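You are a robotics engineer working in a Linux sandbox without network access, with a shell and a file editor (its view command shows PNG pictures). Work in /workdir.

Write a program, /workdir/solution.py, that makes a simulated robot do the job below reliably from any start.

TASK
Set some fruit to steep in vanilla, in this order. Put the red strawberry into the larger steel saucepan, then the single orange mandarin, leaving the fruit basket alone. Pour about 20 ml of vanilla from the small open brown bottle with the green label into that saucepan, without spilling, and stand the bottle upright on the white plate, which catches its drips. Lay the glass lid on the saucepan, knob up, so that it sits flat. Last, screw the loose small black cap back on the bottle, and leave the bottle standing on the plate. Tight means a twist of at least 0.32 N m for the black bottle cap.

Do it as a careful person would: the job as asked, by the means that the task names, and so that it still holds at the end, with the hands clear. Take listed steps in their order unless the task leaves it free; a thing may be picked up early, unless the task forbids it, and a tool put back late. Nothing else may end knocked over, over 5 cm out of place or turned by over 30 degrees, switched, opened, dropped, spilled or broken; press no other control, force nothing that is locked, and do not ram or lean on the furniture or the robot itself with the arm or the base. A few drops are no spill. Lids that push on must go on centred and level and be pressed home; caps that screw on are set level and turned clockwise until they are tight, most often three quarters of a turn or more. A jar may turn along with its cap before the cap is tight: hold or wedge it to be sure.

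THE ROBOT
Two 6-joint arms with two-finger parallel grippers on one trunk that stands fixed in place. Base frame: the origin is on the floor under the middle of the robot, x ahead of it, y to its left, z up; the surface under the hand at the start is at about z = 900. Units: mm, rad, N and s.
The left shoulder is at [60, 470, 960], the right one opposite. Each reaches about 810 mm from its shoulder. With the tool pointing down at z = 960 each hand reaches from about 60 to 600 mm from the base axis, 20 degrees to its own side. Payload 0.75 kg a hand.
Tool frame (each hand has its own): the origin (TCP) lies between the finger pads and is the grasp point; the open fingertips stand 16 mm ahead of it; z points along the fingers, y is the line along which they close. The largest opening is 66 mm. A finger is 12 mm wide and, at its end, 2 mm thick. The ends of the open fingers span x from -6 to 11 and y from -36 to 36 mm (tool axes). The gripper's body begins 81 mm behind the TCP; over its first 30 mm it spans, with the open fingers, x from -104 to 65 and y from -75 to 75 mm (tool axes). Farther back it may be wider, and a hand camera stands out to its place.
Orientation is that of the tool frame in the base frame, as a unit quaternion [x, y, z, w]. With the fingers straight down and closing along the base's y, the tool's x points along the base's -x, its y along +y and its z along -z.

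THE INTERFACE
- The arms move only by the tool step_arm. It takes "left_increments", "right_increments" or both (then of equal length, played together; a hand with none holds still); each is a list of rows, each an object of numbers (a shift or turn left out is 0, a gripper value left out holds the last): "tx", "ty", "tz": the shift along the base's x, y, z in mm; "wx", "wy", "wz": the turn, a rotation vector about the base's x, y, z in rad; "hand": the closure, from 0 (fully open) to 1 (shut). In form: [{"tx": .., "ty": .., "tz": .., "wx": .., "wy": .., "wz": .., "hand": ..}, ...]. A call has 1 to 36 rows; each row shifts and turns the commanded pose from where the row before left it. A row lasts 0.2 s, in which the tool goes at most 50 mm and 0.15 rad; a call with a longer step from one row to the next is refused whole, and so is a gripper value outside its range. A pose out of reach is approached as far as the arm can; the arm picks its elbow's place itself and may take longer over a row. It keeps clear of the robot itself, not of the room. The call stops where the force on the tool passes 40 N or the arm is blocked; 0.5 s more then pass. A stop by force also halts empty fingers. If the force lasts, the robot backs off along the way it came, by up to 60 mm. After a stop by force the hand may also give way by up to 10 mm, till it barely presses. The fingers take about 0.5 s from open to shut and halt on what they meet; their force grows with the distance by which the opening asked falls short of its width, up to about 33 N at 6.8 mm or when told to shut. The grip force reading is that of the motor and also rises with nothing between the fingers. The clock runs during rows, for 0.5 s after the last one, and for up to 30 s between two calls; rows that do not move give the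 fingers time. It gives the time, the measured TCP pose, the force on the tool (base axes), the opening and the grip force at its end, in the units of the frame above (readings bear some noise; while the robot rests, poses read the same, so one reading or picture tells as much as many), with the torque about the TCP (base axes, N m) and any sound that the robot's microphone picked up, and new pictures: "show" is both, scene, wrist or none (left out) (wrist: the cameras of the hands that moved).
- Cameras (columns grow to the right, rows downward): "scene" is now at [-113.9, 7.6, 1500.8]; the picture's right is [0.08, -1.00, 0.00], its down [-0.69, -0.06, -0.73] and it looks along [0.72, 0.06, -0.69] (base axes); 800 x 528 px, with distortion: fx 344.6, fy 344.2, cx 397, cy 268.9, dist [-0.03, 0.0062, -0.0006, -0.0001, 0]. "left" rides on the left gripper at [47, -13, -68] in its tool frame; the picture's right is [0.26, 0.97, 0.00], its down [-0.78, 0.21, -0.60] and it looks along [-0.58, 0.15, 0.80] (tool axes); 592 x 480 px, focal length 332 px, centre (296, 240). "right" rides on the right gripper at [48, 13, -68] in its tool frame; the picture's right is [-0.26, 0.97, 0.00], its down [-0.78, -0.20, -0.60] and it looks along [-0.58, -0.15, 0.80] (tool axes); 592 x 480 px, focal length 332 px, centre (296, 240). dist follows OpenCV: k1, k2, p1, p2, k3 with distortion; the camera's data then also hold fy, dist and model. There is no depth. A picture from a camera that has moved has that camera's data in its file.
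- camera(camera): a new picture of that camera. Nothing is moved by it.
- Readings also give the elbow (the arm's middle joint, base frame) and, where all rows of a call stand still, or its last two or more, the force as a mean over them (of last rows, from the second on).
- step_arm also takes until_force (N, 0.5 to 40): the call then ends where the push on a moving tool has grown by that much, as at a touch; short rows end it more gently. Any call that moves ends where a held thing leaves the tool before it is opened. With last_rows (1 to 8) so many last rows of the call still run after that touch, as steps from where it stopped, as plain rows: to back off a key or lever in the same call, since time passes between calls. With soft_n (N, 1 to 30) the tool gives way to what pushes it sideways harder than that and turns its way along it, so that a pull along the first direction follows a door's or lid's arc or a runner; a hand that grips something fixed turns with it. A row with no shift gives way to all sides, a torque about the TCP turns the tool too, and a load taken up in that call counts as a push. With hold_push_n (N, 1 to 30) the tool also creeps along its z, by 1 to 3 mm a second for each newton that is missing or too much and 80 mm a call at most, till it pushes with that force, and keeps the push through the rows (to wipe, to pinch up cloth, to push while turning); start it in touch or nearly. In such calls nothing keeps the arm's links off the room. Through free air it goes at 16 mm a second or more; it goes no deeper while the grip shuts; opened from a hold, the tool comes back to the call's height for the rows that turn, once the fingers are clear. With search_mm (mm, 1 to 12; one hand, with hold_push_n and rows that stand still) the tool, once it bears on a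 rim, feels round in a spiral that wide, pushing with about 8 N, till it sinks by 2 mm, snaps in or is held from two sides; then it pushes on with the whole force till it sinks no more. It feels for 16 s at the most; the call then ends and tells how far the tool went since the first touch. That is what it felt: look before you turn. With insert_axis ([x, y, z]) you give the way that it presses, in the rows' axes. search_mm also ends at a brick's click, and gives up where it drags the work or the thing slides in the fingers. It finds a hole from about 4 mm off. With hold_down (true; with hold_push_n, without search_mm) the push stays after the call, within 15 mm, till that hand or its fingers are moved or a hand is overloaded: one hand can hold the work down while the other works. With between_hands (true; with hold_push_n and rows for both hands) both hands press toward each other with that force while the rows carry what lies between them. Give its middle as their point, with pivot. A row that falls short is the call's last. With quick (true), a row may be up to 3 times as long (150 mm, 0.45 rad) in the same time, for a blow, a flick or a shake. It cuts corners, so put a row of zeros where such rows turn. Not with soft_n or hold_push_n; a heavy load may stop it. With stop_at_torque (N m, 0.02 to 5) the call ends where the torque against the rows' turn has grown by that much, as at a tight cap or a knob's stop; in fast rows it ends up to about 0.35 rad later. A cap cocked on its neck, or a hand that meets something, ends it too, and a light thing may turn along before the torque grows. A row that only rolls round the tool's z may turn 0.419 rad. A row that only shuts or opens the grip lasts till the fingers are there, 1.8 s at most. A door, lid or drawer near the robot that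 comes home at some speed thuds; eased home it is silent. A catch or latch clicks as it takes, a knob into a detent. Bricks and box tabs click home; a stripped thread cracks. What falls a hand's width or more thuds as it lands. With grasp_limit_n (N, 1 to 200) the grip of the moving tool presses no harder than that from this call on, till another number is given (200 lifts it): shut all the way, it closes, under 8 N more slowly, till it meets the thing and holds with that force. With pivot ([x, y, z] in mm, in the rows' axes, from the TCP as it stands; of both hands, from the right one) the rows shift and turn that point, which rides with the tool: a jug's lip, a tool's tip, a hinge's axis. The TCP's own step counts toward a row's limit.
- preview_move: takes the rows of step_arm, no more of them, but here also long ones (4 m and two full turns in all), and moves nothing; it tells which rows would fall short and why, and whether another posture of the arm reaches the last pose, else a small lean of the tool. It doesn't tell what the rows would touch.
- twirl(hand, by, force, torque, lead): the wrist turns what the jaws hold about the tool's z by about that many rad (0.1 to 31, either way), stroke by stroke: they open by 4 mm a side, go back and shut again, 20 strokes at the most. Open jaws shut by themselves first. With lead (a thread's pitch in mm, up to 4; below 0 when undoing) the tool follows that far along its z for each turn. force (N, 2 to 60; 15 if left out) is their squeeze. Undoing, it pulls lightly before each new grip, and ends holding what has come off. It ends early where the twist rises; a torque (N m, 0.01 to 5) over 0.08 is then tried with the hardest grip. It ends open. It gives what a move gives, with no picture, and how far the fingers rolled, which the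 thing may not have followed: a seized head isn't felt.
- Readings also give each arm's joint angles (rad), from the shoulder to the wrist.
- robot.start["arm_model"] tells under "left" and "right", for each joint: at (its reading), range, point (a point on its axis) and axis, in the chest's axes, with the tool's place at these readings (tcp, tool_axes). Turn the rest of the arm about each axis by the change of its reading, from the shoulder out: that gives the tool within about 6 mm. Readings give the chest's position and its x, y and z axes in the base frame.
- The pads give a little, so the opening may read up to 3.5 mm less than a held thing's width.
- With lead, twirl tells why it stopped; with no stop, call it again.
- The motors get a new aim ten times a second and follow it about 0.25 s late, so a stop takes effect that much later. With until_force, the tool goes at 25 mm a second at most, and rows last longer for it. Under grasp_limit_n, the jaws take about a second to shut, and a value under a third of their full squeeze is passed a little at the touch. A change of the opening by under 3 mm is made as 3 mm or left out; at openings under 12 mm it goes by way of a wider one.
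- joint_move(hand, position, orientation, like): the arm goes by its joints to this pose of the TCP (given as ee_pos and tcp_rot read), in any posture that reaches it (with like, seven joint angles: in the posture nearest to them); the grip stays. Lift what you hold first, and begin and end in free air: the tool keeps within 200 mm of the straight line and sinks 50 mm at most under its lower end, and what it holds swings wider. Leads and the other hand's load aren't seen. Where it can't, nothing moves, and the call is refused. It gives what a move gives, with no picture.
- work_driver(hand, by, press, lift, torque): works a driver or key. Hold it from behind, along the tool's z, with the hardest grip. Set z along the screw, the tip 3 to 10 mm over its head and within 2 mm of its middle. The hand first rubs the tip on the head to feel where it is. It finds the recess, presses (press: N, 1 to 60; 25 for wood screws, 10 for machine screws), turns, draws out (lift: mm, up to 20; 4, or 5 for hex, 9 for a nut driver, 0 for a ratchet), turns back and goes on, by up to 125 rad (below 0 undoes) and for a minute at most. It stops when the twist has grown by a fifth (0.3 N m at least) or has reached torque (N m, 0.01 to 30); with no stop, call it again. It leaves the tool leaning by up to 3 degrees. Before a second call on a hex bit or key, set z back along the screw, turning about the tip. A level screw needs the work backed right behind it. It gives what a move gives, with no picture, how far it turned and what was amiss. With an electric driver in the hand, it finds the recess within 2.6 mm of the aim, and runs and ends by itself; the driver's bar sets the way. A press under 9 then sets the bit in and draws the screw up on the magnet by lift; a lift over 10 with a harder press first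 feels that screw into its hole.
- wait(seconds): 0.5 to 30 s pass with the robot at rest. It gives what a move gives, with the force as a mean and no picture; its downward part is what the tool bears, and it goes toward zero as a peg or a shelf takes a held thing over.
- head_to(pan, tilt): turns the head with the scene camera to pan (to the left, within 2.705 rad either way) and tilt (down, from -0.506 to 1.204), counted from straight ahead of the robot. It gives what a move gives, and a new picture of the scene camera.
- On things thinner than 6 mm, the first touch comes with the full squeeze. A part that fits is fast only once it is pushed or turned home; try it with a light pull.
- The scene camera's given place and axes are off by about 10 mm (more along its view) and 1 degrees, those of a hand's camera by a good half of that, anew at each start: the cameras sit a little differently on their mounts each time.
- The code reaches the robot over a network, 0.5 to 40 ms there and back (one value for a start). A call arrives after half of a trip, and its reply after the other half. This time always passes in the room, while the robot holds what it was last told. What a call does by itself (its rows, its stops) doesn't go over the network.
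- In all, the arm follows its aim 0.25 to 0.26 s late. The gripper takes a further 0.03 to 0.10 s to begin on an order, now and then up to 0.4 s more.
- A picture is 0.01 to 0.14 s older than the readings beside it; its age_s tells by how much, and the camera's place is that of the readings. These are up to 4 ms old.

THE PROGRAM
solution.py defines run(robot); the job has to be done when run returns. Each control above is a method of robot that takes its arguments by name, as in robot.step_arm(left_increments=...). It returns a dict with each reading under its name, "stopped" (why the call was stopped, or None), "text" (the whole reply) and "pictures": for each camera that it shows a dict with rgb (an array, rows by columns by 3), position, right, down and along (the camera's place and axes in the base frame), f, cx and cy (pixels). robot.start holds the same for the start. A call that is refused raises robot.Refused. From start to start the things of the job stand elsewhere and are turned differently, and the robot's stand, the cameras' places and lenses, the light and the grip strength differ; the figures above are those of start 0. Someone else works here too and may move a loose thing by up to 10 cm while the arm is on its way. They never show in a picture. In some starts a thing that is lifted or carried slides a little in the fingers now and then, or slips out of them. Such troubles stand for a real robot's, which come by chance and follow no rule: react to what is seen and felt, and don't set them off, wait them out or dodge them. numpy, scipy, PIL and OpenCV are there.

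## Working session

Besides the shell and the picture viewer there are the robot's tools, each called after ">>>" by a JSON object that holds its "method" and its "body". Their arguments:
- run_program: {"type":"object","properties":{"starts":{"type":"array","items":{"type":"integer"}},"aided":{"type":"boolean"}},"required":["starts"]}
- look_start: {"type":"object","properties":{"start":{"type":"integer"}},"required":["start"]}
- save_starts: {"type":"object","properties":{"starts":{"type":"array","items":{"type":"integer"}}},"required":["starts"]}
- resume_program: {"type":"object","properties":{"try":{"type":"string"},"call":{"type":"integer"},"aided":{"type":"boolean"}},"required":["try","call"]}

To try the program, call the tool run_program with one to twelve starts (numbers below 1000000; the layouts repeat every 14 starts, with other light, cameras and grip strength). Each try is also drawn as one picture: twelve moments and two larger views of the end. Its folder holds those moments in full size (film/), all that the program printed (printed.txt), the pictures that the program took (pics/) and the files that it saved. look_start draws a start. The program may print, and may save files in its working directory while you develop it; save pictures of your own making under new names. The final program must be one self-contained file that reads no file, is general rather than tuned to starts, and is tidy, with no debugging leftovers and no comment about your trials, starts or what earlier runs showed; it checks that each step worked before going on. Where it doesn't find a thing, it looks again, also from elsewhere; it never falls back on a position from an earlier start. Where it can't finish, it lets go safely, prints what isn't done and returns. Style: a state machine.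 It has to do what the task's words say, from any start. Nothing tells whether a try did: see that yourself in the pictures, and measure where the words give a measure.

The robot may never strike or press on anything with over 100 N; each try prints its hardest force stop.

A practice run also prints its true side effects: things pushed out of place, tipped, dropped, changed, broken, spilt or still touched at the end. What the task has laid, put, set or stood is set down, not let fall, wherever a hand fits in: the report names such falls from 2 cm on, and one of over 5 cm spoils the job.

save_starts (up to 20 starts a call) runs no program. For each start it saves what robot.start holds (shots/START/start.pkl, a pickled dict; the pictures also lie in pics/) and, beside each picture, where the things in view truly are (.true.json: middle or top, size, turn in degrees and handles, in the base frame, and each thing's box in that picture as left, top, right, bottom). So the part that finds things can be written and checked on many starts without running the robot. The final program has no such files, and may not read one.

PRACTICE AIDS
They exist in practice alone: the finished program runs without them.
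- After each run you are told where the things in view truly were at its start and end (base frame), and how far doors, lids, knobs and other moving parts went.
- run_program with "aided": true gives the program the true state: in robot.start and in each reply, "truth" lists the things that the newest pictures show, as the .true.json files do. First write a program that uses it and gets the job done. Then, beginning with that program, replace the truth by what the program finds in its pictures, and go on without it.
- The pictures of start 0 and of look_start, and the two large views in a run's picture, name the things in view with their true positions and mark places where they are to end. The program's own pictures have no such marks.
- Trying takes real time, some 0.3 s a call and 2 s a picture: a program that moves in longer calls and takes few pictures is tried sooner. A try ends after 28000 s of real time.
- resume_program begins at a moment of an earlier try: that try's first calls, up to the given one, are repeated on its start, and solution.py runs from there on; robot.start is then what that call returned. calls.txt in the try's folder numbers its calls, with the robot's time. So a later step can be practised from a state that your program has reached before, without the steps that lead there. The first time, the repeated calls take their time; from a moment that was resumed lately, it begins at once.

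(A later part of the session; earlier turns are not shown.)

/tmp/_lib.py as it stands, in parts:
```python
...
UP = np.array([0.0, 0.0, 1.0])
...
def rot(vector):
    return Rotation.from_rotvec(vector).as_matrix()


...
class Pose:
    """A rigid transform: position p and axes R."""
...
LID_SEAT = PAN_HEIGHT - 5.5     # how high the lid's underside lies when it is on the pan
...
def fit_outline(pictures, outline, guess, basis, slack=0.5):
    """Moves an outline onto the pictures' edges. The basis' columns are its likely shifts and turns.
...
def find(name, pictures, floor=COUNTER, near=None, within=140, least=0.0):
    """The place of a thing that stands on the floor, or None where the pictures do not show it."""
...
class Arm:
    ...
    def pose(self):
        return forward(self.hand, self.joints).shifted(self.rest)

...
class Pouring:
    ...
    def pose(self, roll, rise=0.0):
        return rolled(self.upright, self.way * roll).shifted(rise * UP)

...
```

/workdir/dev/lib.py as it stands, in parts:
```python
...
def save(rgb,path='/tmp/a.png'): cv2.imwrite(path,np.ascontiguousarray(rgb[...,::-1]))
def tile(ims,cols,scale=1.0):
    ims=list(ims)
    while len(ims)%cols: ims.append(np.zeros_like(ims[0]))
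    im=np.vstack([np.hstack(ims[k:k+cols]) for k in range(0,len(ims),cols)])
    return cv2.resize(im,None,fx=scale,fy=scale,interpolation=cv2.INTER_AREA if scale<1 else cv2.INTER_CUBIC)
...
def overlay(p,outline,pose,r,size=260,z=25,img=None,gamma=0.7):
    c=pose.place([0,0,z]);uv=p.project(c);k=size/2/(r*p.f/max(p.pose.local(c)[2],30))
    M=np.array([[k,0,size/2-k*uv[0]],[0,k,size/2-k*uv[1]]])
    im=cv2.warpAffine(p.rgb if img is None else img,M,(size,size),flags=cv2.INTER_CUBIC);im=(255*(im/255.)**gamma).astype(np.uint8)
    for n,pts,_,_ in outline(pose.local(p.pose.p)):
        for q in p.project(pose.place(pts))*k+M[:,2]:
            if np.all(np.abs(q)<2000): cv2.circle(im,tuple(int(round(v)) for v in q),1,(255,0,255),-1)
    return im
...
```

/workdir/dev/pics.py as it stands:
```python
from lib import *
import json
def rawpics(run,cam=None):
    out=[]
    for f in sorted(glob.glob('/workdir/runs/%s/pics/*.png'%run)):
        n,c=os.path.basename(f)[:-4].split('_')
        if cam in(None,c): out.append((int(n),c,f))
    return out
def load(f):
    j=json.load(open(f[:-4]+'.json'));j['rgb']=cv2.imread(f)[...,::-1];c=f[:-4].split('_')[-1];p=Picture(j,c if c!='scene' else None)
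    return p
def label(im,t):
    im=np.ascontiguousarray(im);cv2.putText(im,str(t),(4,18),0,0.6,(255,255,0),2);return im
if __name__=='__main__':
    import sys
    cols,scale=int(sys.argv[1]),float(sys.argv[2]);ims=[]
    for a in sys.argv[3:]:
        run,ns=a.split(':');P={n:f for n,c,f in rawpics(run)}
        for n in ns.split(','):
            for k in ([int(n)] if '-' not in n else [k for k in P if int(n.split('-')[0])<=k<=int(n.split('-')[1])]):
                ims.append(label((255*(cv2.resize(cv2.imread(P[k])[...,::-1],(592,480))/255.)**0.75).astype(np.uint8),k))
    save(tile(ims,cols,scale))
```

View /tmp/a.png

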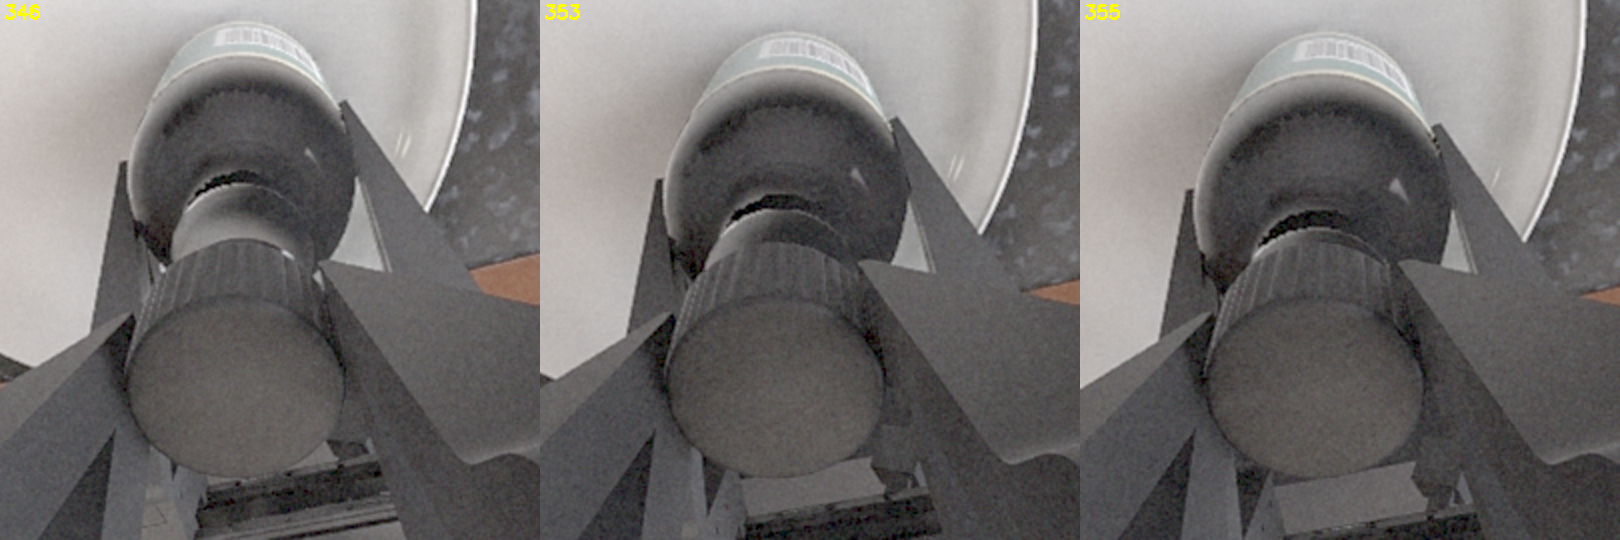

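```bash
cd /workdir/runs; python - <<'E'
import glob,re
for f in sorted(glob.glob('0[34]*/log.txt')):
    L=open(f).read().split('\n')
    out=[];on=False
    for l in L:
        if 'seating' in l:
            m=re.search(r'seating \[(.*?)\] cap-bottle \[(.*?)\] tilts (\S+) (\S+)',l)
            if m: out.append('S%s/%s'%(m[1].split()[2],m[2].split()[2]))
        if 'STATE tighten_cap' in l: on=True
        if on and 'settled' in l:
            m=re.search(r'\[(\d+) \d+\]\s+settled \w+ \[(.*?)\]',l); out.append('(%s)'%m[2].split()[2])
        if on and 'stroke' in l:
            m=re.search(r'-> (\S+) cap-bottle \[(.*?)\] tilts (\S+) (\S+)',l)
            if m:
                out.append('%s t%s/%s'%(m[2].split()[2],m[3],m[4]))
                if float(m[1])>0.2: break
    if out: print(f[:-8],' '.join(out)[:170])
E
```

```text
031_start14 S-10.1/59. (0.7) 59. t2/2 (-0.8) 59. t2/2 58. t2/2 58. t2/2 58. t2/2 58. t2/2 58. t2/1 59. t2/2 59. t2/2 58. t2/2 59. t2/2 58. t2/2 58. t2/2 58. t2/2 58. t2/2 58. t2/2 (2
031_start22 S-10.3/60. (2.4) 64. t1/0 (0.6) 59. t0/1 (-2.6) 58. t1/0 (0.5) 57. t1/0 (0.1) 57. t1/0 57. t1/1
032_start15 S-8.3/60. (-0.) 59. t1/1 (0.5) 58. t2/2 (1.9) 58. t2/2 57. t2/2 57. t2/2 57. t2/2 57. t2/2 57. t2/2 57. t2/2 57. t2/2 58. t2/2 58. t2/2 58. t2/2 57. t2/2 57. t2/2 57. t2/
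032_start16 S-6.8/60. S-10.8/60. (1.4) 59. t1/1 (0.2) 58. t1/1 (1.1) 58. t0/1 (1.4) 56. t1/1 56. t1/1 56. t1/1 56. t1/1
032_start18 S-1.3/70. S-18.6/59. (0.9) 65. t4/3 (-0.6) 59. t3/3 59. t3/3 59. t3/3 59. t3/3 59. t3/3 59. t3/3 58. t3/3 58. t3/3 59. t3/3 59. t3/3 59. t3/3 59. t3/3 59. t3/3 59. t3/3 5
033_start19 S-1.7/70. S-13./59. (-3.5) 61. t4/3 (-0.7) 61. t4/3 (1.4) 59. t3/3 (-1.9) 58. t4/4 (0.7) 57. t3/3 (-0.7) 57. t3/3 57. t3/3 57. t3/3
033_start6 S-4.2/66. S-11./60. (-2.) 67. t1/1 (0.6) 59. t1/1 (1.1) 58. t0/1 (-2.1) 57. t1/1 58. t1/1 58. t0/1 58. t1/1 58. t1/1 58. t1/1 58. t1/1 58. t1/1 58. t1/1 58. t1/1 58. t1/1
033_start7 S-1.5/70. S-2.7/69. S-13.2/59. (-2.4) 59. t0/0 (-0.7) 58. t0/0 (1.1) 57. t1/1 57. t1/1 57. t1/1 57. t1/1 57. t1/1 57. t1/1 57. t1/1 58. t1/1 58. t1/1 58. t1/1 57. t1/1 57
033_start9 S-1.5/70. S-12.6/60. (-2.) 63. t1/0 (1.5) 66. t1/0 (-1.) 63. t1/0 (-1.1) 59. t0/0 (3.6) 59. t1/1 (0.6) 58. t1/0 (0.1) 57. t0/0 (-5.6) 57. t0/0 57. t0/0 57. t0/0
034_start9 (-3.1) 63. t1/0 (-0.4) 59. t1/1 (-1.4) 58. t0/0 (-1.5) 58. t1/1 (-1.) 57. t1/1
035_start9 (-0.3) 57. t1/1 57. t1/0 57. t1/0 57. t1/0
042_start24 S-1.6/70. S-13.4/60. (-0.) 59. t3/3 (0.4) 59. t4/4 (-0.2) 58. t4/4 (0.5) 57. t3/4 57. t3/4 57. t3/3 57. t3/3 57. t3/3 57. t3/3 57. t3/3 57. t3/3 57. t3/3 57. t3/3 57. t3/
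042_start25 S-1.2/70. S-16.5/60. (4.) 59. t1/2 (0.1) 58. t2/1 (-0.1) 57. t2/1 (1.) 57. t1/2 57. t1/1 57. t1/1 57. t1/1
042_start26 S0.2/70. S-10.9/64. (0.5) 68. t21/1 (0.8) 66. t18/1 (-1.7) 59. t1/1 (-3.3) 58. t2/1 (-0.6) 58. t1/1 58. t1/1 58. t1/1 58. t1/1 58. t1/1 58. t1/1 58. t1/1 57. t1/1 57. t1/
045_start17 S-8.6/60. (3.6) 59. t1/1 (5.3) 58. t2/2 (0.8) 57. t2/2 (1.1) 57. t1/1 57. t1/1 56. t1/1
045_start27 S-10.2/60. (-0.1) 59. t0/1 (0.8) 58. t1/1 (-0.2) 57. t1/1 (-0.6) 56. t1/1
045_start30 S-5./60. S-9.3/60. (0.2) 59. t1/1 (-0.1) 58. t1/1 (-0.1) 58. t2/2 (0.8) 57. t1/1
045_start32 S-11.7/59. (-1.4) 59. t4/4 (-0.4) 59. t3/3 59. t3/3 59. t3/3 59. t3/3 59. t3/3 58. t3/3 59. t3/3 59. t3/3 59. t3/3 59. t3/3 59. t3/3 59. t3/3 59. t3/3 58. t3/3 59. t3/3 (
047_start32 S-1.2/70. S-15.4/59. (0.3) 59. t3/3 (-0.9) 58. t3/3 (-0.6) 58. t3/3 (-1.1) 57. t3/3
048_start28 S-10.8/60. (-0.8) 62. t4/4 (0.6) 59. t3/4 (0.9) 58. t3/4 (3.) 57. t3/3 (-2.9) 57. t4/4
048_start33 S-5.7/62. S-10.4/60. (0.2) 59. t4/4 (0.8) 58. t3/3 (-0.7) 57. t4/3 (0.3) 56. t3/3 57. t3/3 57. t3/3 57. t3/3
048_start34 S0.2/68. S-12./59. (-2.1) 59. t0/0 (-1.5) 58. t0/0 (-3.) 58. t1/1 (-0.) 57. t1/0
048_start36 S-10.4/60. (-0.3) 59. t0/0 (-0.2) 59. t0/1 (-0.9) 58. t0/0 (-0.7) 57. t0/0
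049_start29 S-0.1/70. S-12.1/59. (0.5) 59. t1/1 (-2.) 59. t1/0 (-0.8) 58. t1/1 (0.1) 57. t1/0 (0.2) 57. t1/1
049_start35 S-1.9/70. S-16.7/60. (-2.2) 59. t1/1 (2.4) 58. t1/1 59. t1/1 58. t1/1 59. t1/1 59. t1/1 59. t1/1 59. t1/1 58. t1/1 58. t1/1 58. t1/1 59. t1/1 59. t1/1 59. t1/1 59. t1/1 5
049_start37 S-10.2/60. (-2.8) 59. t1/1 (0.4) 58. t1/1 (-0.1) 58. t1/1 (-0.7) 57. t0/0
049_start38 S-1.1/69. S-14.3/60. (-0.1) 59. t3/3 (-2.2) 59. t3/3 (-2.9) 58. t3/3 (0.4) 57. t3/3
049_start39 S-0.1/70. S-18.9/60. (-0.3) 59. t3/4 (3.1) 59. t3/3 (-4.1) 58. t3/3 (-0.5) 57. t3/3
049_start40 S-10./60. (-1.6) 62. t1/1 (3.3) 60. t1/1 59. t1/1 59. t1/1 59. t1/1 59. t1/1 59. t1/1 59. t1/1 59. t1/1 59. t1/1 59. t1/1 59. t1/1 59. t1/1 59. t1/1 58. t1/1 59. t1/1 (2.
```

```bash
cd /workdir/dev; cat ../runs/050_start105/printed.txt | head -12; python - <<'E'
from pics import *
print([(n,c) for n,c,f in rawpics('050_start105') if 235<n<305])
E
python pics.py 3 0.9 050_start105:255-280
```

```text
lay_lid: the lid is not to be seen over the pan
lay_lid: the lid is not to be seen over the pan
lay_lid: the lid is not to be seen over the pan
lay_lid: the lid is not to be seen over the pan
lay_lid: the lid is not to be seen over the pan
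lay_lid: the lid is not to be seen over the pan
While clearing the hands: the left arm finds no free way.
While clearing the hands: the left arm was stopped: stopped in row 35 (left hand): the held thing left the tool; the commanded pose is now the measured one.
While clearing the hands: the left arm finds no free way.
Not done: lay the lid on the saucepan; screw the cap on; leave the bottle on the plate.
[(242, 'left'), (243, 'left'), (245, 'scene'), (247, 'right'), (252, 'right'), (256, 'left'), (257, 'scene'), (259, 'left'), (263, 'left'), (267, 'left'), (268, 'scene'), (272, 'right'), (274, 'right'), (279, 'right'), (286, 'right'), (294, 'right'), (296, 'scene'), (298, 'right'), (300, 'right')]
```

View /tmp/a.png

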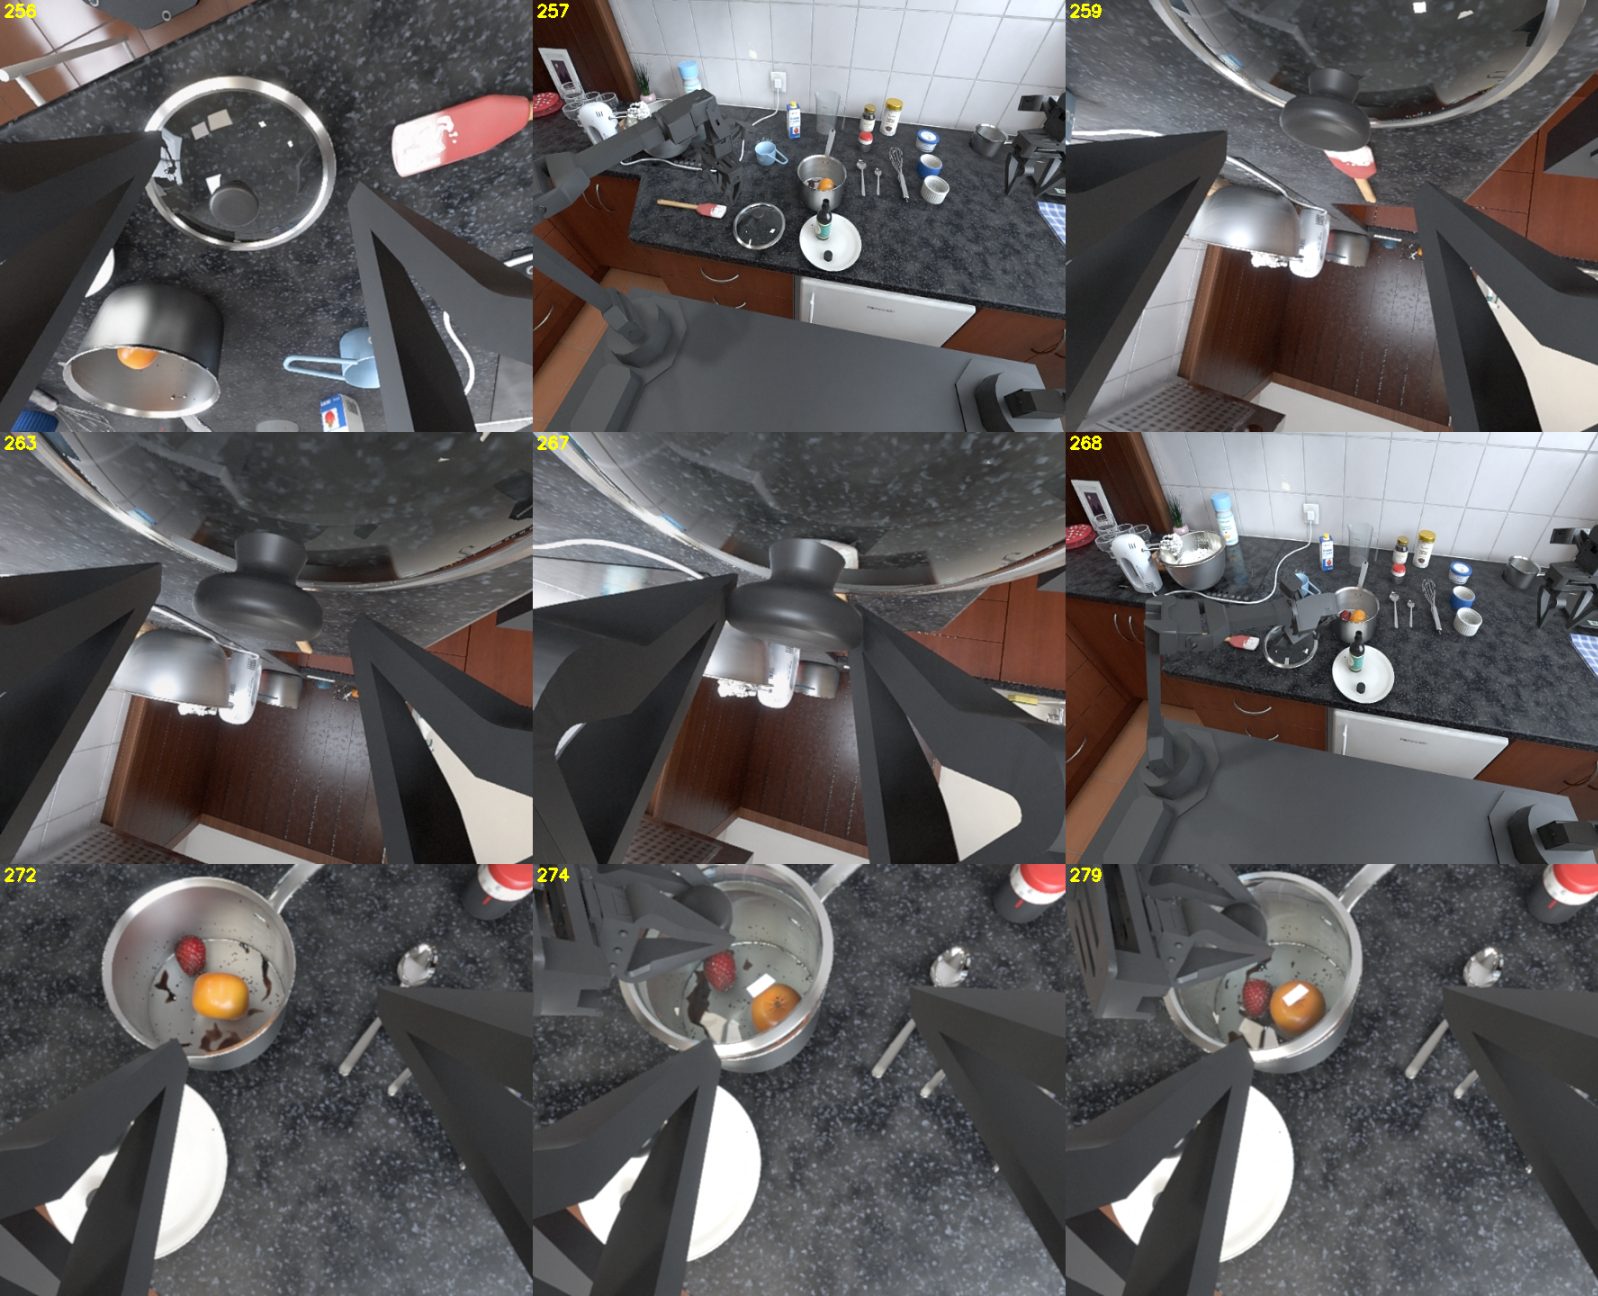

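```bash
cd /workdir/dev; cat parts/40_things.py
```

```text
# ----------------------------------------------------------------------------------------------
# The things of the job: their shapes, and how they are found in pictures
# ----------------------------------------------------------------------------------------------

# A thing's frame has its origin in the middle of its underside.
PAN_INSIDE, PAN_RIM, PAN_HEIGHT, PAN_FLOOR = 82.0, 89.2, 92.7, 4.0
PLATE_WELL, PLATE_RIM, PLATE_HEIGHT, PLATE_FLOOR = 66.0, 100.0, 20.4, 6.0
LID_RIM, LID_RIM_HEIGHT, KNOB_RADIUS, KNOB_HEIGHT = 89.9, 10.7, 21.0, 52.0
LID_SEAT = PAN_HEIGHT - 5.5     # how high the lid's underside lies when it is on the pan
BOTTLE_RADIUS, BOTTLE_HEIGHT, LABEL = 24.7, 123.5, (10.0, 65.5)
CAP_RADIUS, CAP_HEIGHT, CAP_TOP = 13.5, 16.0, (13.3, 15.7)
CAP_SEAT = 9.7                  # how far the loose cap sinks over the neck
LID_GLASS, MOUTH_OUTSIDE, MOUTH_INSIDE = 78.8, 10.0, 8.5
KNOB_PROFILE = ((0, 31.2), (11.8, 31.2), (8.8, 41.4), (12, 44.5), (19.1, 47), (20.3, 49), (20.8, 53.6),
                (19.3, 56.7), (12.3, 58.6), (0, 58.6))
BOTTLE_PROFILE = ((0, 0), (22.5, 0), (24.7, 3), (24.7, 68), (23.5, 75), (21.5, 80.3), (16.5, 85.8),
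                  (11.1, 90.7), (10.2, 95), (11.6, 107.2), (9.9, 111), (9.9, 123.5), (0, 123.5))
CAP_PROFILE = ((0, 0), (13.5, 0), (13.5, 14.8), (12.3, 16), (0, 16))
FRUIT = ("strawberry", "mandarin")
SMALL = FRUIT + ("bottle", "cap")
SEARCH_LOW, SEARCH_HIGH = np.array([220.0, -520.0]), np.array([780.0, 600.0])


def tone(picture, name):
    """Channels that are the higher, the more a pixel is bright, dark or warm; or all three colours."""
    if name not in picture.tones:
        r, g, b = cv2.split(cv2.GaussianBlur(picture.rgb.astype(np.float32), (0, 0), 0.6))
        picture.tones[name] = {"bright": lambda: [np.sqrt(r + g + b) / 14],
                               "dark": lambda: [np.sqrt(r + g + b) / -14],
                               "warm": lambda: [4 * (r - b) / (r + b + 300)],
                               "any": lambda: [np.sqrt(channel) / 8 for channel in (r, g, b)]}[name]()
    return picture.tones[name]


def coloured(picture, name):
    r, g, b = cv2.split(cv2.GaussianBlur(picture.rgb.astype(np.float32), (0, 0), 1.5))
    if name == "red":
        return (r > 1.55 * g + 6) & (r > 1.55 * b + 6) & (g - b < 0.2 * (r - b))
    if name == "orange":
        return (r > 1.6 * b + 30) & (g - b > 0.2 * (r - b)) & (g - b < 0.75 * (r - b))
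    return (g > 1.15 * r + 4) & (b > 1.05 * r + 2) & (b < 1.1 * g)


# An outline is a list of edges: the tone that is high inside, and points with their tangents and
# outward directions.

def radials(angles):
    return np.c_[np.cos(angles), np.sin(angles), 0 * angles]


def arc(name, radius, z, angles, outward=None):
    radial = radials(angles)
    outward = radial if outward is None else np.tile(outward, (len(angles), 1))
    return name, radius * radial + z * UP, np.cross(UP, radial), outward


def silhouette(name, profile, eye, spacing):
    """The edge, as seen from the eye, of a turned body with these corners (radius, z) from below up."""
    radius, z = np.transpose(profile)
    dr, dz = np.diff(radius), np.diff(z)
    facing, distance = np.arctan2(eye[1], eye[0]), np.hypot(eye[0], eye[1])
    halves = np.arccos(np.clip((dz * radius[:-1] + dr * (eye[2] - z[:-1])) / (dz * distance + 1e-9), -1, 1))
    normals = unit(np.c_[dz, -dr])
    rows = []    # angle, radius, z, the tangent's radial, round and upward parts, the normal's two

    def shares(length):
        count = int(length / spacing + 0.5)
        return (np.arange(count) + 0.5) / max(count, 1)
    for k, half in enumerate(halves):
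        if 0 < half < np.pi:
            rows += [(half, radius[k] + s * dr[k], z[k] + s * dz[k], dr[k], 0, dz[k], *normals[k])
                     for s in shares(np.hypot(dr[k], dz[k]))]
        if k:
            turn = halves[k - 1] - half
            rows += [(half + s * turn, radius[k], z[k], 0, 1, 0, *(normals[k] + normals[k - 1]))
                     for s in shares(abs(turn) * radius[k])]
    rows = np.tile(np.reshape(rows, (-1, 8)), (2, 1))
    radial = radials(facing + rows[:, 0] * np.repeat([1, -1], len(rows) // 2))
    points = rows[:, 1:2] * radial + rows[:, 2:3] * UP
    tangents = unit(rows[:, 3:4] * radial + rows[:, 4:5] * np.cross(UP, radial) + rows[:, 5:6] * UP)
    levels = np.arange(z[0] + 0.5, z[-1], 2)
    share = (levels - points[:, 2:]) / (eye[2] - points[:, 2:] + 1e-6)
    passing = np.linalg.norm(points[:, None, :2] + share[..., None] * (eye - points)[:, None, :2], axis=2)
    free = np.all(passing > np.interp(levels, z, radius) - 0.4, 1)
    return name, points[free], tangents[free], (rows[:, 6:7] * radial + rows[:, 7:8] * UP)[free]


FULL_CIRCLE = np.linspace(0, 2 * np.pi, 120, endpoint=False)


def ring_outline(radius, z):
    return lambda eye: [arc("bright", radius, z, FULL_CIRCLE)]


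def lid_outline(eye):
    """From above its steel ring, from close by its knob."""
    edges = []
    if eye[2] > 110:
        edges += [arc("bright", LID_RIM, LID_RIM_HEIGHT, FULL_CIRCLE),
                  arc("any", LID_GLASS, LID_RIM_HEIGHT, FULL_CIRCLE[::2])]
    if np.linalg.norm(eye) < 330 or not edges:
        edges.append(silhouette("any", KNOB_PROFILE, eye, 3))
    return edges


def ball_outline(radius, half_height, middle):
    axes = np.array([radius, radius, half_height])

    def outline(eye):
        toward = (eye - middle * UP) / axes
        u = unit(np.cross(toward, [1.0, 0.1, 0.0]))
        angles = np.linspace(0, 2 * np.pi, 48, endpoint=False)[:, None]
        radial = np.cos(angles) * u + np.sin(angles) * np.cross(unit(toward), u)
        share = 1 / max(toward @ toward, 1.1)
        rim = share * toward + np.sqrt(1 - share) * radial
        return [("warm", rim * axes + middle * UP, unit(np.cross(toward, radial) * axes), radial)]
    return outline


def bottle_outline(eye):
    """Without the top, which the cap may cover."""
    name, *edge = silhouette("any", BOTTLE_PROFILE, eye, 4)
    half = np.arccos(min(BOTTLE_RADIUS / (np.hypot(eye[0], eye[1]) + 1e-6), 1))
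    front = np.arctan2(eye[1], eye[0]) + half * np.linspace(-0.85, 0.85, int(10 * half))
    return [(name, *(part[edge[0][:, 2] < 106] for part in edge)),
            arc("bright", BOTTLE_RADIUS, LABEL[1], front, UP), arc("bright", BOTTLE_RADIUS, LABEL[0], front, -UP)]


def mouth_outline(_):
    return [arc("any", radius, 0, FULL_CIRCLE[::3]) for radius in (MOUTH_OUTSIDE, MOUTH_INSIDE)]


def capped_outline(eye):
    """The cap on the neck, in the mouth's frame."""
    return [silhouette("any", np.array(CAP_PROFILE) - [0, CAP_SEAT + 2], eye, 2.5)]


def cap_outline(eye):
    return [silhouette("dark", CAP_PROFILE, eye, 2.5)]


def probes(pictures, outline, pose):
    """For each edge in view: picture, tone, points, pixels, normals and pixels per mm; and how many
    whole outlines' worth that is."""
    found, visible = [], 0.0
    for picture in pictures:
        edges = outline(pose.local(picture.pose.p))
        for name, points, tangents, outwards in edges:
            uv, along, out = (picture.project(pose.place(points + 0.1 * d)) for d in (0, tangents, outwards))
            normals = (along - uv)[:, ::-1] * [1, -1]
            normals /= np.linalg.norm(normals, axis=1, keepdims=True) + 1e-9
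            normals *= np.where(((out - uv) * normals).sum(1, keepdims=True) < 0, 1, -1)
            depth = picture.pose.local(pose.place(points))[:, 2]
            shown = picture.shows(uv, 4) & (depth > 25)
            if shown.any():
                visible += shown.sum() / sum(len(edge[1]) for edge in edges)
                found.append((picture, name, points[shown], uv[shown], normals[shown],
                              picture.f / np.median(depth[shown])))
    return found, visible


def best_match(edges, guess, basis):
    """The step, among the likely ones, that lays the edges on the most contrast."""
    tables, slopes = [], []
    for picture, name, points, uv, normals, _ in edges:
        slope = np.transpose([((picture.project(guess.nudged(0.01 * column).place(points)) - uv) * normals).sum(1)
                              for column in basis.T]) * 100
        pitch = max(np.linalg.norm(slope, axis=1).max() / 20, 0.5)
        table = np.maximum(slopes_across(tone(picture, name), uv, normals, pitch * np.arange(-60, 61)), 0)
        table = (table / (table + 0.05)).astype(np.float32)
        tables.append(cv2.GaussianBlur(table, (13, 1), 1.6) - cv2.blur(table, (31, 1)))
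        slopes.append(slope / pitch)
    table, slope = np.vstack(tables), np.vstack(slopes)
    _, strengths, directions = np.linalg.svd(slope, full_matrices=False)
    ranges = [np.linspace(-2.5, 2.5, 2 * int(1.2 * strength / np.sqrt(len(slope))) + 1) * (strength**2 > len(slope))
              for strength in strengths[:3]]
    steps = np.stack(np.meshgrid(*ranges), -1).reshape(-1, len(ranges)) @ directions[:3]
    steps = steps[(steps**2).sum(1) < 8]
    columns = np.clip(np.round(steps @ slope.T).astype(int) + 60, 0, 120)
    return steps[np.argmax(table[np.arange(len(table)), columns].mean(1) - 0.003 * (steps**2).sum(1))]


def fit_outline(pictures, outline, guess, basis, slack=0.5):
    """Moves an outline onto the pictures' edges. The basis' columns are its likely shifts and turns.

    Returns the pose, the share of the visible outline that lies on edges, and how many whole
    outlines' worth was visible.
    """
    def misfit(x):
        pose = guess.nudged(basis @ x)
        return np.concatenate([((picture.project(pose.place(points)) - found) * normals).sum(1) / noise
                               for picture, points, found, normals, noise in seen] + [x])

    edges, visible = probes(pictures, outline, guess)
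    if sum(len(edge[2]) for edge in edges) < 10:
        return guess, 0.0, visible
    step = best_match(edges, guess, basis)
    for reach in (2.5, 2.0):
        edges, visible = probes(pictures, outline, guess.nudged(basis @ step))
        seen = []
        for picture, name, points, uv, normals, scale in edges:
            offset, slope = strongest_edges(tone(picture, name), uv, normals, max(2 * reach * slack * scale, reach))
            good = slope > 0.035
            seen.append((picture, points[good], (uv + offset[:, None] * normals)[good], normals[good],
                         np.hypot(0.5, scale * slack)))
        if sum(len(edge[1]) for edge in seen) < 10:
            return guess, 0.0, visible
        step = least_squares(misfit, step, loss="cauchy", max_nfev=8).x
    fitting = np.sum(np.abs(misfit(step)[:-len(step)]) < 1.1)
    return guess.nudged(basis @ step), fitting / sum(len(edge[2]) for edge in edges), visible


def sliding(spread):
    """The basis of a thing that may stand elsewhere on its floor."""
    return spread * np.eye(6)[:, :2]


def about(basis, pivot, origin):
    """A basis of shifts and turns of the pivot, as those of the origin."""
    return np.vstack([basis[:3] + np.cross(basis[3:].T, origin - pivot).T, basis[3:]])


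def blob_guesses(colour, height, area):
    """Places under patches of a colour that have about the right size."""
    def guesses(pictures, floor):
        found = []
        for picture in pictures:
            mask = cv2.morphologyEx((coloured(picture, colour) & picture.clear).astype(np.uint8),
                                    cv2.MORPH_CLOSE, np.ones((7, 7), np.uint8))
            _, _, stats, middles = cv2.connectedComponentsWithStats(mask)
            for pixels, uv in zip(stats[1:, 4], middles[1:]):
                point = picture.on_level(uv, floor + height)
                share = pixels * (picture.pose.local(point)[2] / picture.f) ** 2 / area
                if pixels > 25 and 0.12 < share < 2.5:
                    if colour == "teal":
                        point = point + 18 * unit(at_height(point - picture.pose.p, 0))
                    found.append((abs(np.log(share)), at_height(point, floor)))
        return [point for _, point in sorted(found, key=lambda entry: entry[0])]
    return guesses


def ring_guesses(name, radius, height):
    """Places where the pictures, laid flat at the ring's height, show a circle of its size."""
    pitch = min(2.5, radius / 9)
    size = ((SEARCH_HIGH - SEARCH_LOW) / pitch).astype(int)
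    y, x = np.mgrid[-int(radius / pitch) - 3:int(radius / pitch) + 4,
                    -int(radius / pitch) - 3:int(radius / pitch) + 4].astype(np.float32) + 1e-3
    ring = np.exp(-0.5 * (np.hypot(x, y) - radius / pitch) ** 2)
    ring /= ring.sum()

    def guesses(pictures, floor):
        votes, voters = 0.0, 0.3
        for picture in pictures:
            view = floor + height, SEARCH_LOW, size, pitch
            flat = picture.from_above(tone(picture, name)[0], *view)
            valid = cv2.erode(picture.from_above(picture.clear.astype(np.float32), *view), np.ones((3, 3)))
            rows, columns = np.indices(flat.shape)
            points = np.stack([columns * pitch + SEARCH_LOW[0], rows * pitch + SEARCH_LOW[1],
                               np.full(flat.shape, floor + height)], -1)
            valid = ((valid > 0.99) & (picture.pose.local(points)[..., 2] > 10)).astype(np.float32)
            gy, gx = np.gradient(cv2.GaussianBlur(flat, (0, 0), 0.7))
            weight = valid / (np.hypot(gx, gy) + 0.08)
            votes = votes - sum(cv2.filter2D(g * weight, -1, ring * d / np.hypot(x, y),
                                             borderType=cv2.BORDER_CONSTANT) for g, d in ((gx, x), (gy, y)))
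            voters = voters + cv2.filter2D(valid, -1, ring, borderType=cv2.BORDER_CONSTANT)
        score = (votes / voters).astype(np.float32)
        peaks = np.argwhere((score == cv2.dilate(score, np.ones((15, 15)))) & (score > 0.08))
        peaks = peaks[np.argsort(-score[tuple(peaks.T)])]
        return [at_height(peak[::-1] * pitch + SEARCH_LOW, floor) for peak in peaks]
    return guesses


class Kind:
    """How a thing looks, and the columns (radius, height) that it fills."""

    def __init__(self, guesses, outline, slack, columns, colour=None, share=0.0, least=0.45):
        self.guesses, self.outline, self.slack, self.columns = guesses, outline, slack, columns
        self.colour, self.share, self.least = colour, share, least
        self.middle = np.vstack([edge[1] for edge in outline(np.array([500.0, 0, 500]))])[:, 2].mean()

    def shows_colour(self, picture, pose):
        points = np.vstack([edge[1] for edge in self.outline(pose.local(picture.pose.p))])
        inside = picture.clear & ~picture.hiding(pose.place(points)).clear
        return inside.sum() > 30 and coloured(picture, self.colour)[inside].mean() > self.share

    def fit(self, pictures, guess, basis):
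        """Like fit_outline; the colour of a thing that has one counts for it or against it."""
        pose, support, visible = fit_outline(pictures, self.outline, guess, basis, self.slack)
        if self.colour:
            support += 0.15 if any(self.shows_colour(picture, pose) for picture in pictures) else -0.15
        return pose, support, visible


KINDS = {
    "plate": Kind(ring_guesses("bright", PLATE_RIM, PLATE_HEIGHT), ring_outline(PLATE_RIM, PLATE_HEIGHT),
                  0.6, []),
    "pan": Kind(ring_guesses("bright", PAN_RIM, PAN_HEIGHT), ring_outline(PAN_RIM, PAN_HEIGHT), 0.6,
                [(PAN_RIM, PAN_HEIGHT)]),
    "lid": Kind(ring_guesses("bright", LID_RIM, LID_RIM_HEIGHT), lid_outline, 0.5,
                [(LID_RIM, 16), (60, 30), (KNOB_RADIUS, 58)]),
    "strawberry": Kind(blob_guesses("red", 20, 1250), ball_outline(18.3, 22, 18.5), 1.8, [(22, 44)], "red", 0.4),
    "mandarin": Kind(blob_guesses("orange", 23, 2800), ball_outline(32, 27.5, 22.5), 1.5, [(31, 46)], "orange", 0.4),
    "bottle": Kind(blob_guesses("teal", 34, 1100), bottle_outline, 0.5,
                   [(BOTTLE_RADIUS, 85), (13, BOTTLE_HEIGHT)], "teal", 0.02),
    "cap": Kind(ring_guesses("dark", CAP_RADIUS + 1, CAP_HEIGHT - 5), cap_outline, 0.4,
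                [(CAP_RADIUS, CAP_HEIGHT)]),
}
# On the dark counter, what stands out of the cap is the sheen of its top.
FALLEN_CAP = Kind(ring_guesses("bright", *CAP_TOP), ring_outline(*CAP_TOP), 0.4, [], least=0.66)


def kind_on(name, floor):
    return FALLEN_CAP if name == "cap" and floor < COUNTER + 1 else KINDS[name]


def find(name, pictures, floor=COUNTER, near=None, within=140, least=0.0):
    """The place of a thing that stands on the floor, or None where the pictures do not show it."""
    kind = kind_on(name, floor)
    tried, best = [], (max(least, kind.least), None)

    def guesses():
        if near is not None:
            yield at_height(near, floor)
        yield from kind.guesses(pictures, floor)
    for guess in guesses():
        if (np.any(guess[:2] < SEARCH_LOW) or np.any(guess[:2] > SEARCH_HIGH)
                or near is not None and flat_distance(guess, near) > within
                or any(flat_distance(guess, other) < 10 for other in tried)):
            continue
        pose, support, visible = kind.fit(pictures, Pose(guess), sliding(6))
        note("fit", name, guess, pose, support, visible)
        if support > 0.75 and visible > 0.14 and near is not None and flat_distance(pose.p, near) < 5:
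            return pose.p
        tried.append(pose.p if support > 0.6 else np.zeros(3))
        best = max(best, (support * min(visible / 0.6, 1), pose.p), key=lambda option: option[0])
        if len(tried) > 4:
            break
    return best[1]


def true_scale(pictures):
    """By how much the pictures' common frame must grow for the steel rings to have their known size."""
    ratios = []
    for name in ("pan", "lid"):
        place = find(name, pictures)
        for picture in pictures if place is not None else ():
            toward = np.r_[unit(picture.pose.p - place), 0, 0, 0]
            pose, support, visible = fit_outline([picture], KINDS[name].outline, Pose(place),
                                                 np.c_[sliding(1.5), 3 * toward])
            if support > 0.6 and visible > 0.75:
                ratios.append((picture.pose.p[2] - pose.p[2]) / (picture.pose.p[2] - COUNTER))
    return np.clip(np.median(ratios), 0.985, 1.015) if ratios else 1.0
```

```bash
cd /workdir/dev; cat lib.py; cat > t71.py <<'E'
from pics import *
P={n:f for n,c,f in rawpics('050_start105')}
p0=load(P[272]);p0.clear[:]=True
pan=find('pan',[p0]);print(pan)
ims=[]
for n in (274,279,286):
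    p=load(P[n]);p.clear[:]=True;p.clear[:,:150]=False;p.clear[190:,:]&=np.arange(592)>215
    print(n,p.pose.p,p0.pose.p)
    best=None
    for h in (10,22,34):
      for tx in (-.1,0,.1):
        for ty in (-.1,0,.1):
            g=Pose(pan+(LID_SEAT+h)*UP,rot(np.array([tx,ty,0])))
            lid,s,v=fit_outline([p],lid_outline,g,np.diag([6,6,6,.05,.05,0])[:,:5])
            if best is None or s>best[1]: best=(lid,s,v)
    lid,s,v=best
    print(n,lid.p-pan-LID_SEAT*UP,np.degrees(lid.R[:2,2]),s,v)
    im=overlay(p,lid_outline,lid)
    ims.append(cv2.resize(im[0:260,60:380],None,fx=2,fy=2,interpolation=cv2.INTER_CUBIC))
save(tile(ims,3,1))
E
python t71.py
```

```text
import glob,pickle,time,os
_src=''.join(open(f).read() for f in sorted(glob.glob('/workdir/dev/parts/*.py')))
open('/tmp/_lib.py','w').write(_src)
exec(compile(_src,'/tmp/_lib.py','exec'))
def note(*a): pass
np.set_printoptions(precision=2,suppress=True,linewidth=200)
def save(rgb,path='/tmp/a.png'): cv2.imwrite(path,np.ascontiguousarray(rgb[...,::-1]))
def tile(ims,cols,scale=1.0):
    ims=list(ims)
    while len(ims)%cols: ims.append(np.zeros_like(ims[0]))
    im=np.vstack([np.hstack(ims[k:k+cols]) for k in range(0,len(ims),cols)])
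    return cv2.resize(im,None,fx=scale,fy=scale,interpolation=cv2.INTER_AREA if scale<1 else cv2.INTER_CUBIC)
def loadkeep(path):
    out=[];f=open(path,'rb');rows=[]
    while f.peek(1): rows+=pickle.load(f)
    for k in rows:
        row=[]
        for x in k:
            if isinstance(x,dict) and 'rgb' in x and 'pose' in x:
                p=Picture.__new__(Picture);p.__dict__.update(x);p.pose=Pose(*x['pose']);p.tones={};p.grey=cv2.cvtColor(p.rgb,cv2.COLOR_RGB2GRAY).astype(np.float32);p.clear=np.unpackbits(x['clear'])[:p.grey.size].reshape(p.grey.shape)>0;x=p
            elif isinstance(x,tuple) and len(x)==2 and getattr(x[1],'shape',0)==(3,3): x=Pose(*x)
            row.append(x)
        out.append(row)
    return out
TN={'pan':'saucepan','plate':'side plate','lid':'saucepan lid','strawberry':'strawberry','mandarin':'mandarin','bottle':'vanilla extract bottle','cap':'black bottle cap'}
def overlay(p,outline,pose,r,size=260,z=25,img=None,gamma=0.7):
    c=pose.place([0,0,z]);uv=p.project(c);k=size/2/(r*p.f/max(p.pose.local(c)[2],30))
    M=np.array([[k,0,size/2-k*uv[0]],[0,k,size/2-k*uv[1]]])
    im=cv2.warpAffine(p.rgb if img is None else img,M,(size,size),flags=cv2.INTER_CUBIC);im=(255*(im/255.)**gamma).astype(np.uint8)
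    for n,pts,_,_ in outline(pose.local(p.pose.p)):
        for q in p.project(pose.place(pts))*k+M[:,2]:
            if np.all(np.abs(q)<2000): cv2.circle(im,tuple(int(round(v)) for v in q),1,(255,0,255),-1)
    return im
def tonergb(p,n): return np.repeat(np.clip(tone(p,n)*100+60,0,255).astype(np.uint8)[...,None],3,2)
None
274 [ 508.  -108.4 1240.9] [ 507.8 -109.5 1239.7]Traceback (most recent call last):
  File "/workdir/dev/t71.py", line 13, in <module>
    g=Pose(pan+(LID_SEAT+h)*UP,rot(np.array([tx,ty,0])))
           ~~~^~~~~~~~~~~~~~~~
TypeError: unsupported operand type(s) for +: 'NoneType' and 'float'
```

```bash
cd /workdir/dev; cat parts/20_pictures.py | sed -n 1,75p; grep -n "class CounterMap" -A75 parts/30_map.py | head -130
```

```text
# ----------------------------------------------------------------------------------------------
# Pictures, and where the hand cameras sit on the hands
# ----------------------------------------------------------------------------------------------

NOMINAL_MOUNT = {
    hand: Pose([47.7, 12.65 * s, -67.7], Rotation.from_matrix(np.transpose(
        [[-0.2557 * s, 0.9668, 0.0], [-0.7755, -0.2052 * s, -0.5971], [-0.5772, -0.1526 * s, 0.8022]]
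    )).as_matrix()) for hand, s in INWARD.items()}

# The three outline edges of a finger that its camera sees: back, inner side and tip (tool frame,
# y counted from the half opening), with the number of points probed on each.
FINGER_EDGES = ((np.array([[9.32, 4.09, 10.5], [14.36, 14.95, -14.5]]), 16),
                (np.array([[-3.17, 0.43, 10.5], [-15.85, 3.95, -24.5]]), 22),
                (np.array([[4.1, -0.03, 15.42], [-1.9, -0.03, 15.08]]), 6))
FINGER_CORNERS = np.array([[8.4, 0, 15.6], [8.4, 2.5, 15.6], [-1.6, 0, 15.1], [-1.6, 2.5, 15.1],
                           [19, 6, -38], [19, 24, -38], [-22, 5, -42], [-22, 26, -42],
                           [28, 6, -50], [28, 27, -50], [-30, 8, -62], [-30, 28, -62]])


def sample(image, uv):
    return map_coordinates(image, [uv[..., 1], uv[..., 0]], order=1, mode="nearest")


class Picture:
    """An undistorted picture with the pose of its camera."""

    def __init__(self, data, hand=None, opening=MAX_OPENING):
        self.hand, self.opening = hand, opening
        self.f, self.centre = float(data["f"]), np.array([data["cx"], data["cy"]], float)
        self.K = np.array([[self.f, 0, data["cx"]], [0, self.f, data["cy"]], [0, 0, 1.0]])
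        self.rgb = np.ascontiguousarray(data["rgb"], np.uint8)
        if "dist" in data:
            lens = self.K.copy()
            lens[1, 1] = data.get("fy", self.f)
            self.rgb = cv2.undistort(self.rgb, lens, np.array(data["dist"], float), None, self.K)
        self.grey = cv2.cvtColor(self.rgb, cv2.COLOR_RGB2GRAY).astype(np.float32)
        axes = np.stack([data["right"], data["down"], data["along"]], 1)
        self.pose = Pose(data["position"], Rotation.from_matrix(axes).as_matrix())
        self.clear = np.ones(self.grey.shape, bool)
        self.located, self.tones = False, {}

    def project(self, points, pose=None):
        seen = (pose or self.pose).local(points)
        return seen[..., :2] / np.maximum(seen[..., 2:], 1e-3) * self.f + self.centre

    def rays(self, uv):
        flat = (np.asarray(uv, float) - self.centre) / self.f
        return np.concatenate([flat, np.ones_like(flat[..., :1])], -1) @ self.pose.R.T

    def on_level(self, uv, z=COUNTER):
        rays = self.rays(uv)
        return self.pose.p + rays * (z - self.pose.p[2]) / np.minimum(rays[..., 2:], -1e-3)

    def shows(self, uv, border=2):
        """Which pixel positions lie in the picture and are not behind a finger."""
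        height, width = self.grey.shape
        inside = np.all((uv >= border) & (uv <= np.array([width, height]) - 1 - border), -1)
        at = np.where(inside[..., None], np.round(uv), 0).astype(int)
        return inside & self.clear[at[..., 1], at[..., 0]]

    def mask_fingers(self, mount):
        mask = np.zeros(self.grey.shape, np.uint8)
        for side in (-1, 1):
            corners = (FINGER_CORNERS + [0, self.opening / 2, 0]) * [1, side, 1]
            uv = np.clip(self.project(corners, mount), -4000, 4000).astype(np.int32)
            for part in (uv[:8], uv[4:]):
                cv2.fillConvexPoly(mask, cv2.convexHull(part), 1)
        self.clear = cv2.dilate(mask, np.ones((7, 7), np.uint8)) == 0

    def hiding(self, *clouds):
        """A copy of the picture in which what lies behind these clouds of points counts as not shown."""
        mask = np.zeros(self.grey.shape, np.uint8)
        for points in clouds:
            uv = self.project(points[self.pose.local(points)[:, 2] > 10])
            if len(uv):
106:class CounterMap:
107-    def __init__(self, pictures):
108-        """Adjusts the poses of overlapping pictures till they agree on the counter."""
109-        guesses = [picture.pose for picture in pictures]
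110-        for gate in (70, 6):
111-            found = [find_speckles(picture) for picture in pictures]
112-            pixels = [picture.project(own.points()) for picture, own in zip(pictures, found)]
113-            links = []
114-            for a in range(len(pictures)):
115-                for b in range(a):
116-                    i, j = match_speckles(found[a], found[b], gate)
117-                    if len(i):
118-                        noise = 0.1 + 0.15 * np.hypot(found[a].blur[i], found[b].blur[j])
119-                        links.append((a, b, pixels[a][i], pixels[b][j], noise))
120-            self.adjust(pictures, guesses, links)
121-        self.speckles = Speckles()
122-        for index, (picture, own, uv) in enumerate(zip(pictures, found, pixels)):
123-            picture.located = sum(len(link[4]) for link in links if index in link[:2]) > 60
124-            if picture.located:
125-                own.xy = picture.on_level(uv)[:, :2]
126-                self.speckles += own
127-
128-    @staticmethod
129-    def adjust(pictures, guesses, links):
130-        for tolerance in (100, 100, 20, 8, 3, 2, 2, 2):
131-            weight = np.tile(POSE_SPREAD**-2, len(pictures))
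132-            normal = np.diag(weight)
133-            pull = weight * np.concatenate([p.pose.step_to(g) for p, g in zip(pictures, guesses)])
134-            for a, b, uv_a, uv_b, noise in links:
135-                at_a, at_b = pictures[a].on_level(uv_a), pictures[b].on_level(uv_b)
136-                gap = (at_b - at_a)[:, :2] / noise[:, None]
137-                J = np.concatenate([counter_jacobian(pictures[a], at_a),
138-                                    -counter_jacobian(pictures[b], at_b)], 2) / noise[:, None, None]
139-                # Gaps count relative to the cameras' height, or the map would gain by shrinking.
140-                height = pictures[a].pose.p[2] + pictures[b].pose.p[2] - 2 * COUNTER
141-                J[:, :, [2, 8]] += gap[:, :, None] / height
142-                trust = 1 / (1 + (gap**2).sum(1) / tolerance**2)
143-                index = np.r_[6 * a:6 * a + 6, 6 * b:6 * b + 6]
144-                normal[np.ix_(index, index)] += np.einsum("n,nij,nik->jk", trust, J, J)
145-                pull[index] += np.einsum("n,nij,ni->j", trust, J, gap)
146-            for picture, step in zip(pictures, np.linalg.solve(normal, pull).reshape(-1, 6)):
147-                picture.pose = picture.pose.nudged(step)
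148-
149-    def rescale(self, pictures, factor):
150-        """Grows the map, and the pictures' poses with it, about its middle."""
151-        middle = at_height(self.speckles.xy.mean(0), COUNTER)
152-        self.speckles.xy = middle[:2] + factor * (self.speckles.xy - middle[:2])
153-        for picture in pictures:
154-            picture.pose = Pose(middle + factor * (picture.pose.p - middle), picture.pose.R)
155-
156-    def locate(self, picture):
157-        """Corrects the picture's guessed pose; what it shows for the first time joins the map."""
158-        guess = picture.pose
159-        own = find_speckles(picture)
160-        uv = picture.project(own.points())
161-        i, j = match_speckles(own, self.speckles, 40)
162-        if not len(i):
163-            return
164-        noise = 0.1 + 0.15 * np.hypot(own.blur[i], self.speckles.blur[j])
165-        for tolerance in (100, 100, 10, 3, 2, 2):
166-            points = picture.on_level(uv[i])
167-            gap = (self.speckles.xy[j] - points[:, :2]) / noise[:, None]
168-            J = counter_jacobian(picture, points) / noise[:, None, None]
169-            trust = 1 / (1 + (gap**2).sum(1) / tolerance**2)
170-            normal = np.diag(POSE_SPREAD**-2) + np.einsum("n,nij,nik->jk", trust, J, J)
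171-            pull = picture.pose.step_to(guess) / POSE_SPREAD**2 + np.einsum("n,nij,ni->j", trust, J, gap)
172-            picture.pose = picture.pose.nudged(np.linalg.solve(normal, pull))
173-        spread = np.sqrt(np.diag(np.linalg.inv(normal)))
174-        picture.matches = len(i)  # dev
175-        picture.located = (np.sum(trust > 0.4) >= 12 and np.all(spread < POSE_SPREAD / 5)
176-                           and np.all(np.abs(guess.step_to(picture.pose)) < 4 * POSE_SPREAD))
177-        if not picture.located:
178-            picture.pose = guess
179-        elif np.all(spread < POSE_SPREAD / 40):
180-            own.xy = picture.on_level(uv)[:, :2]
181-            self.speckles += own[cKDTree(own.xy[i]).query(own.xy)[0] > 8]
```

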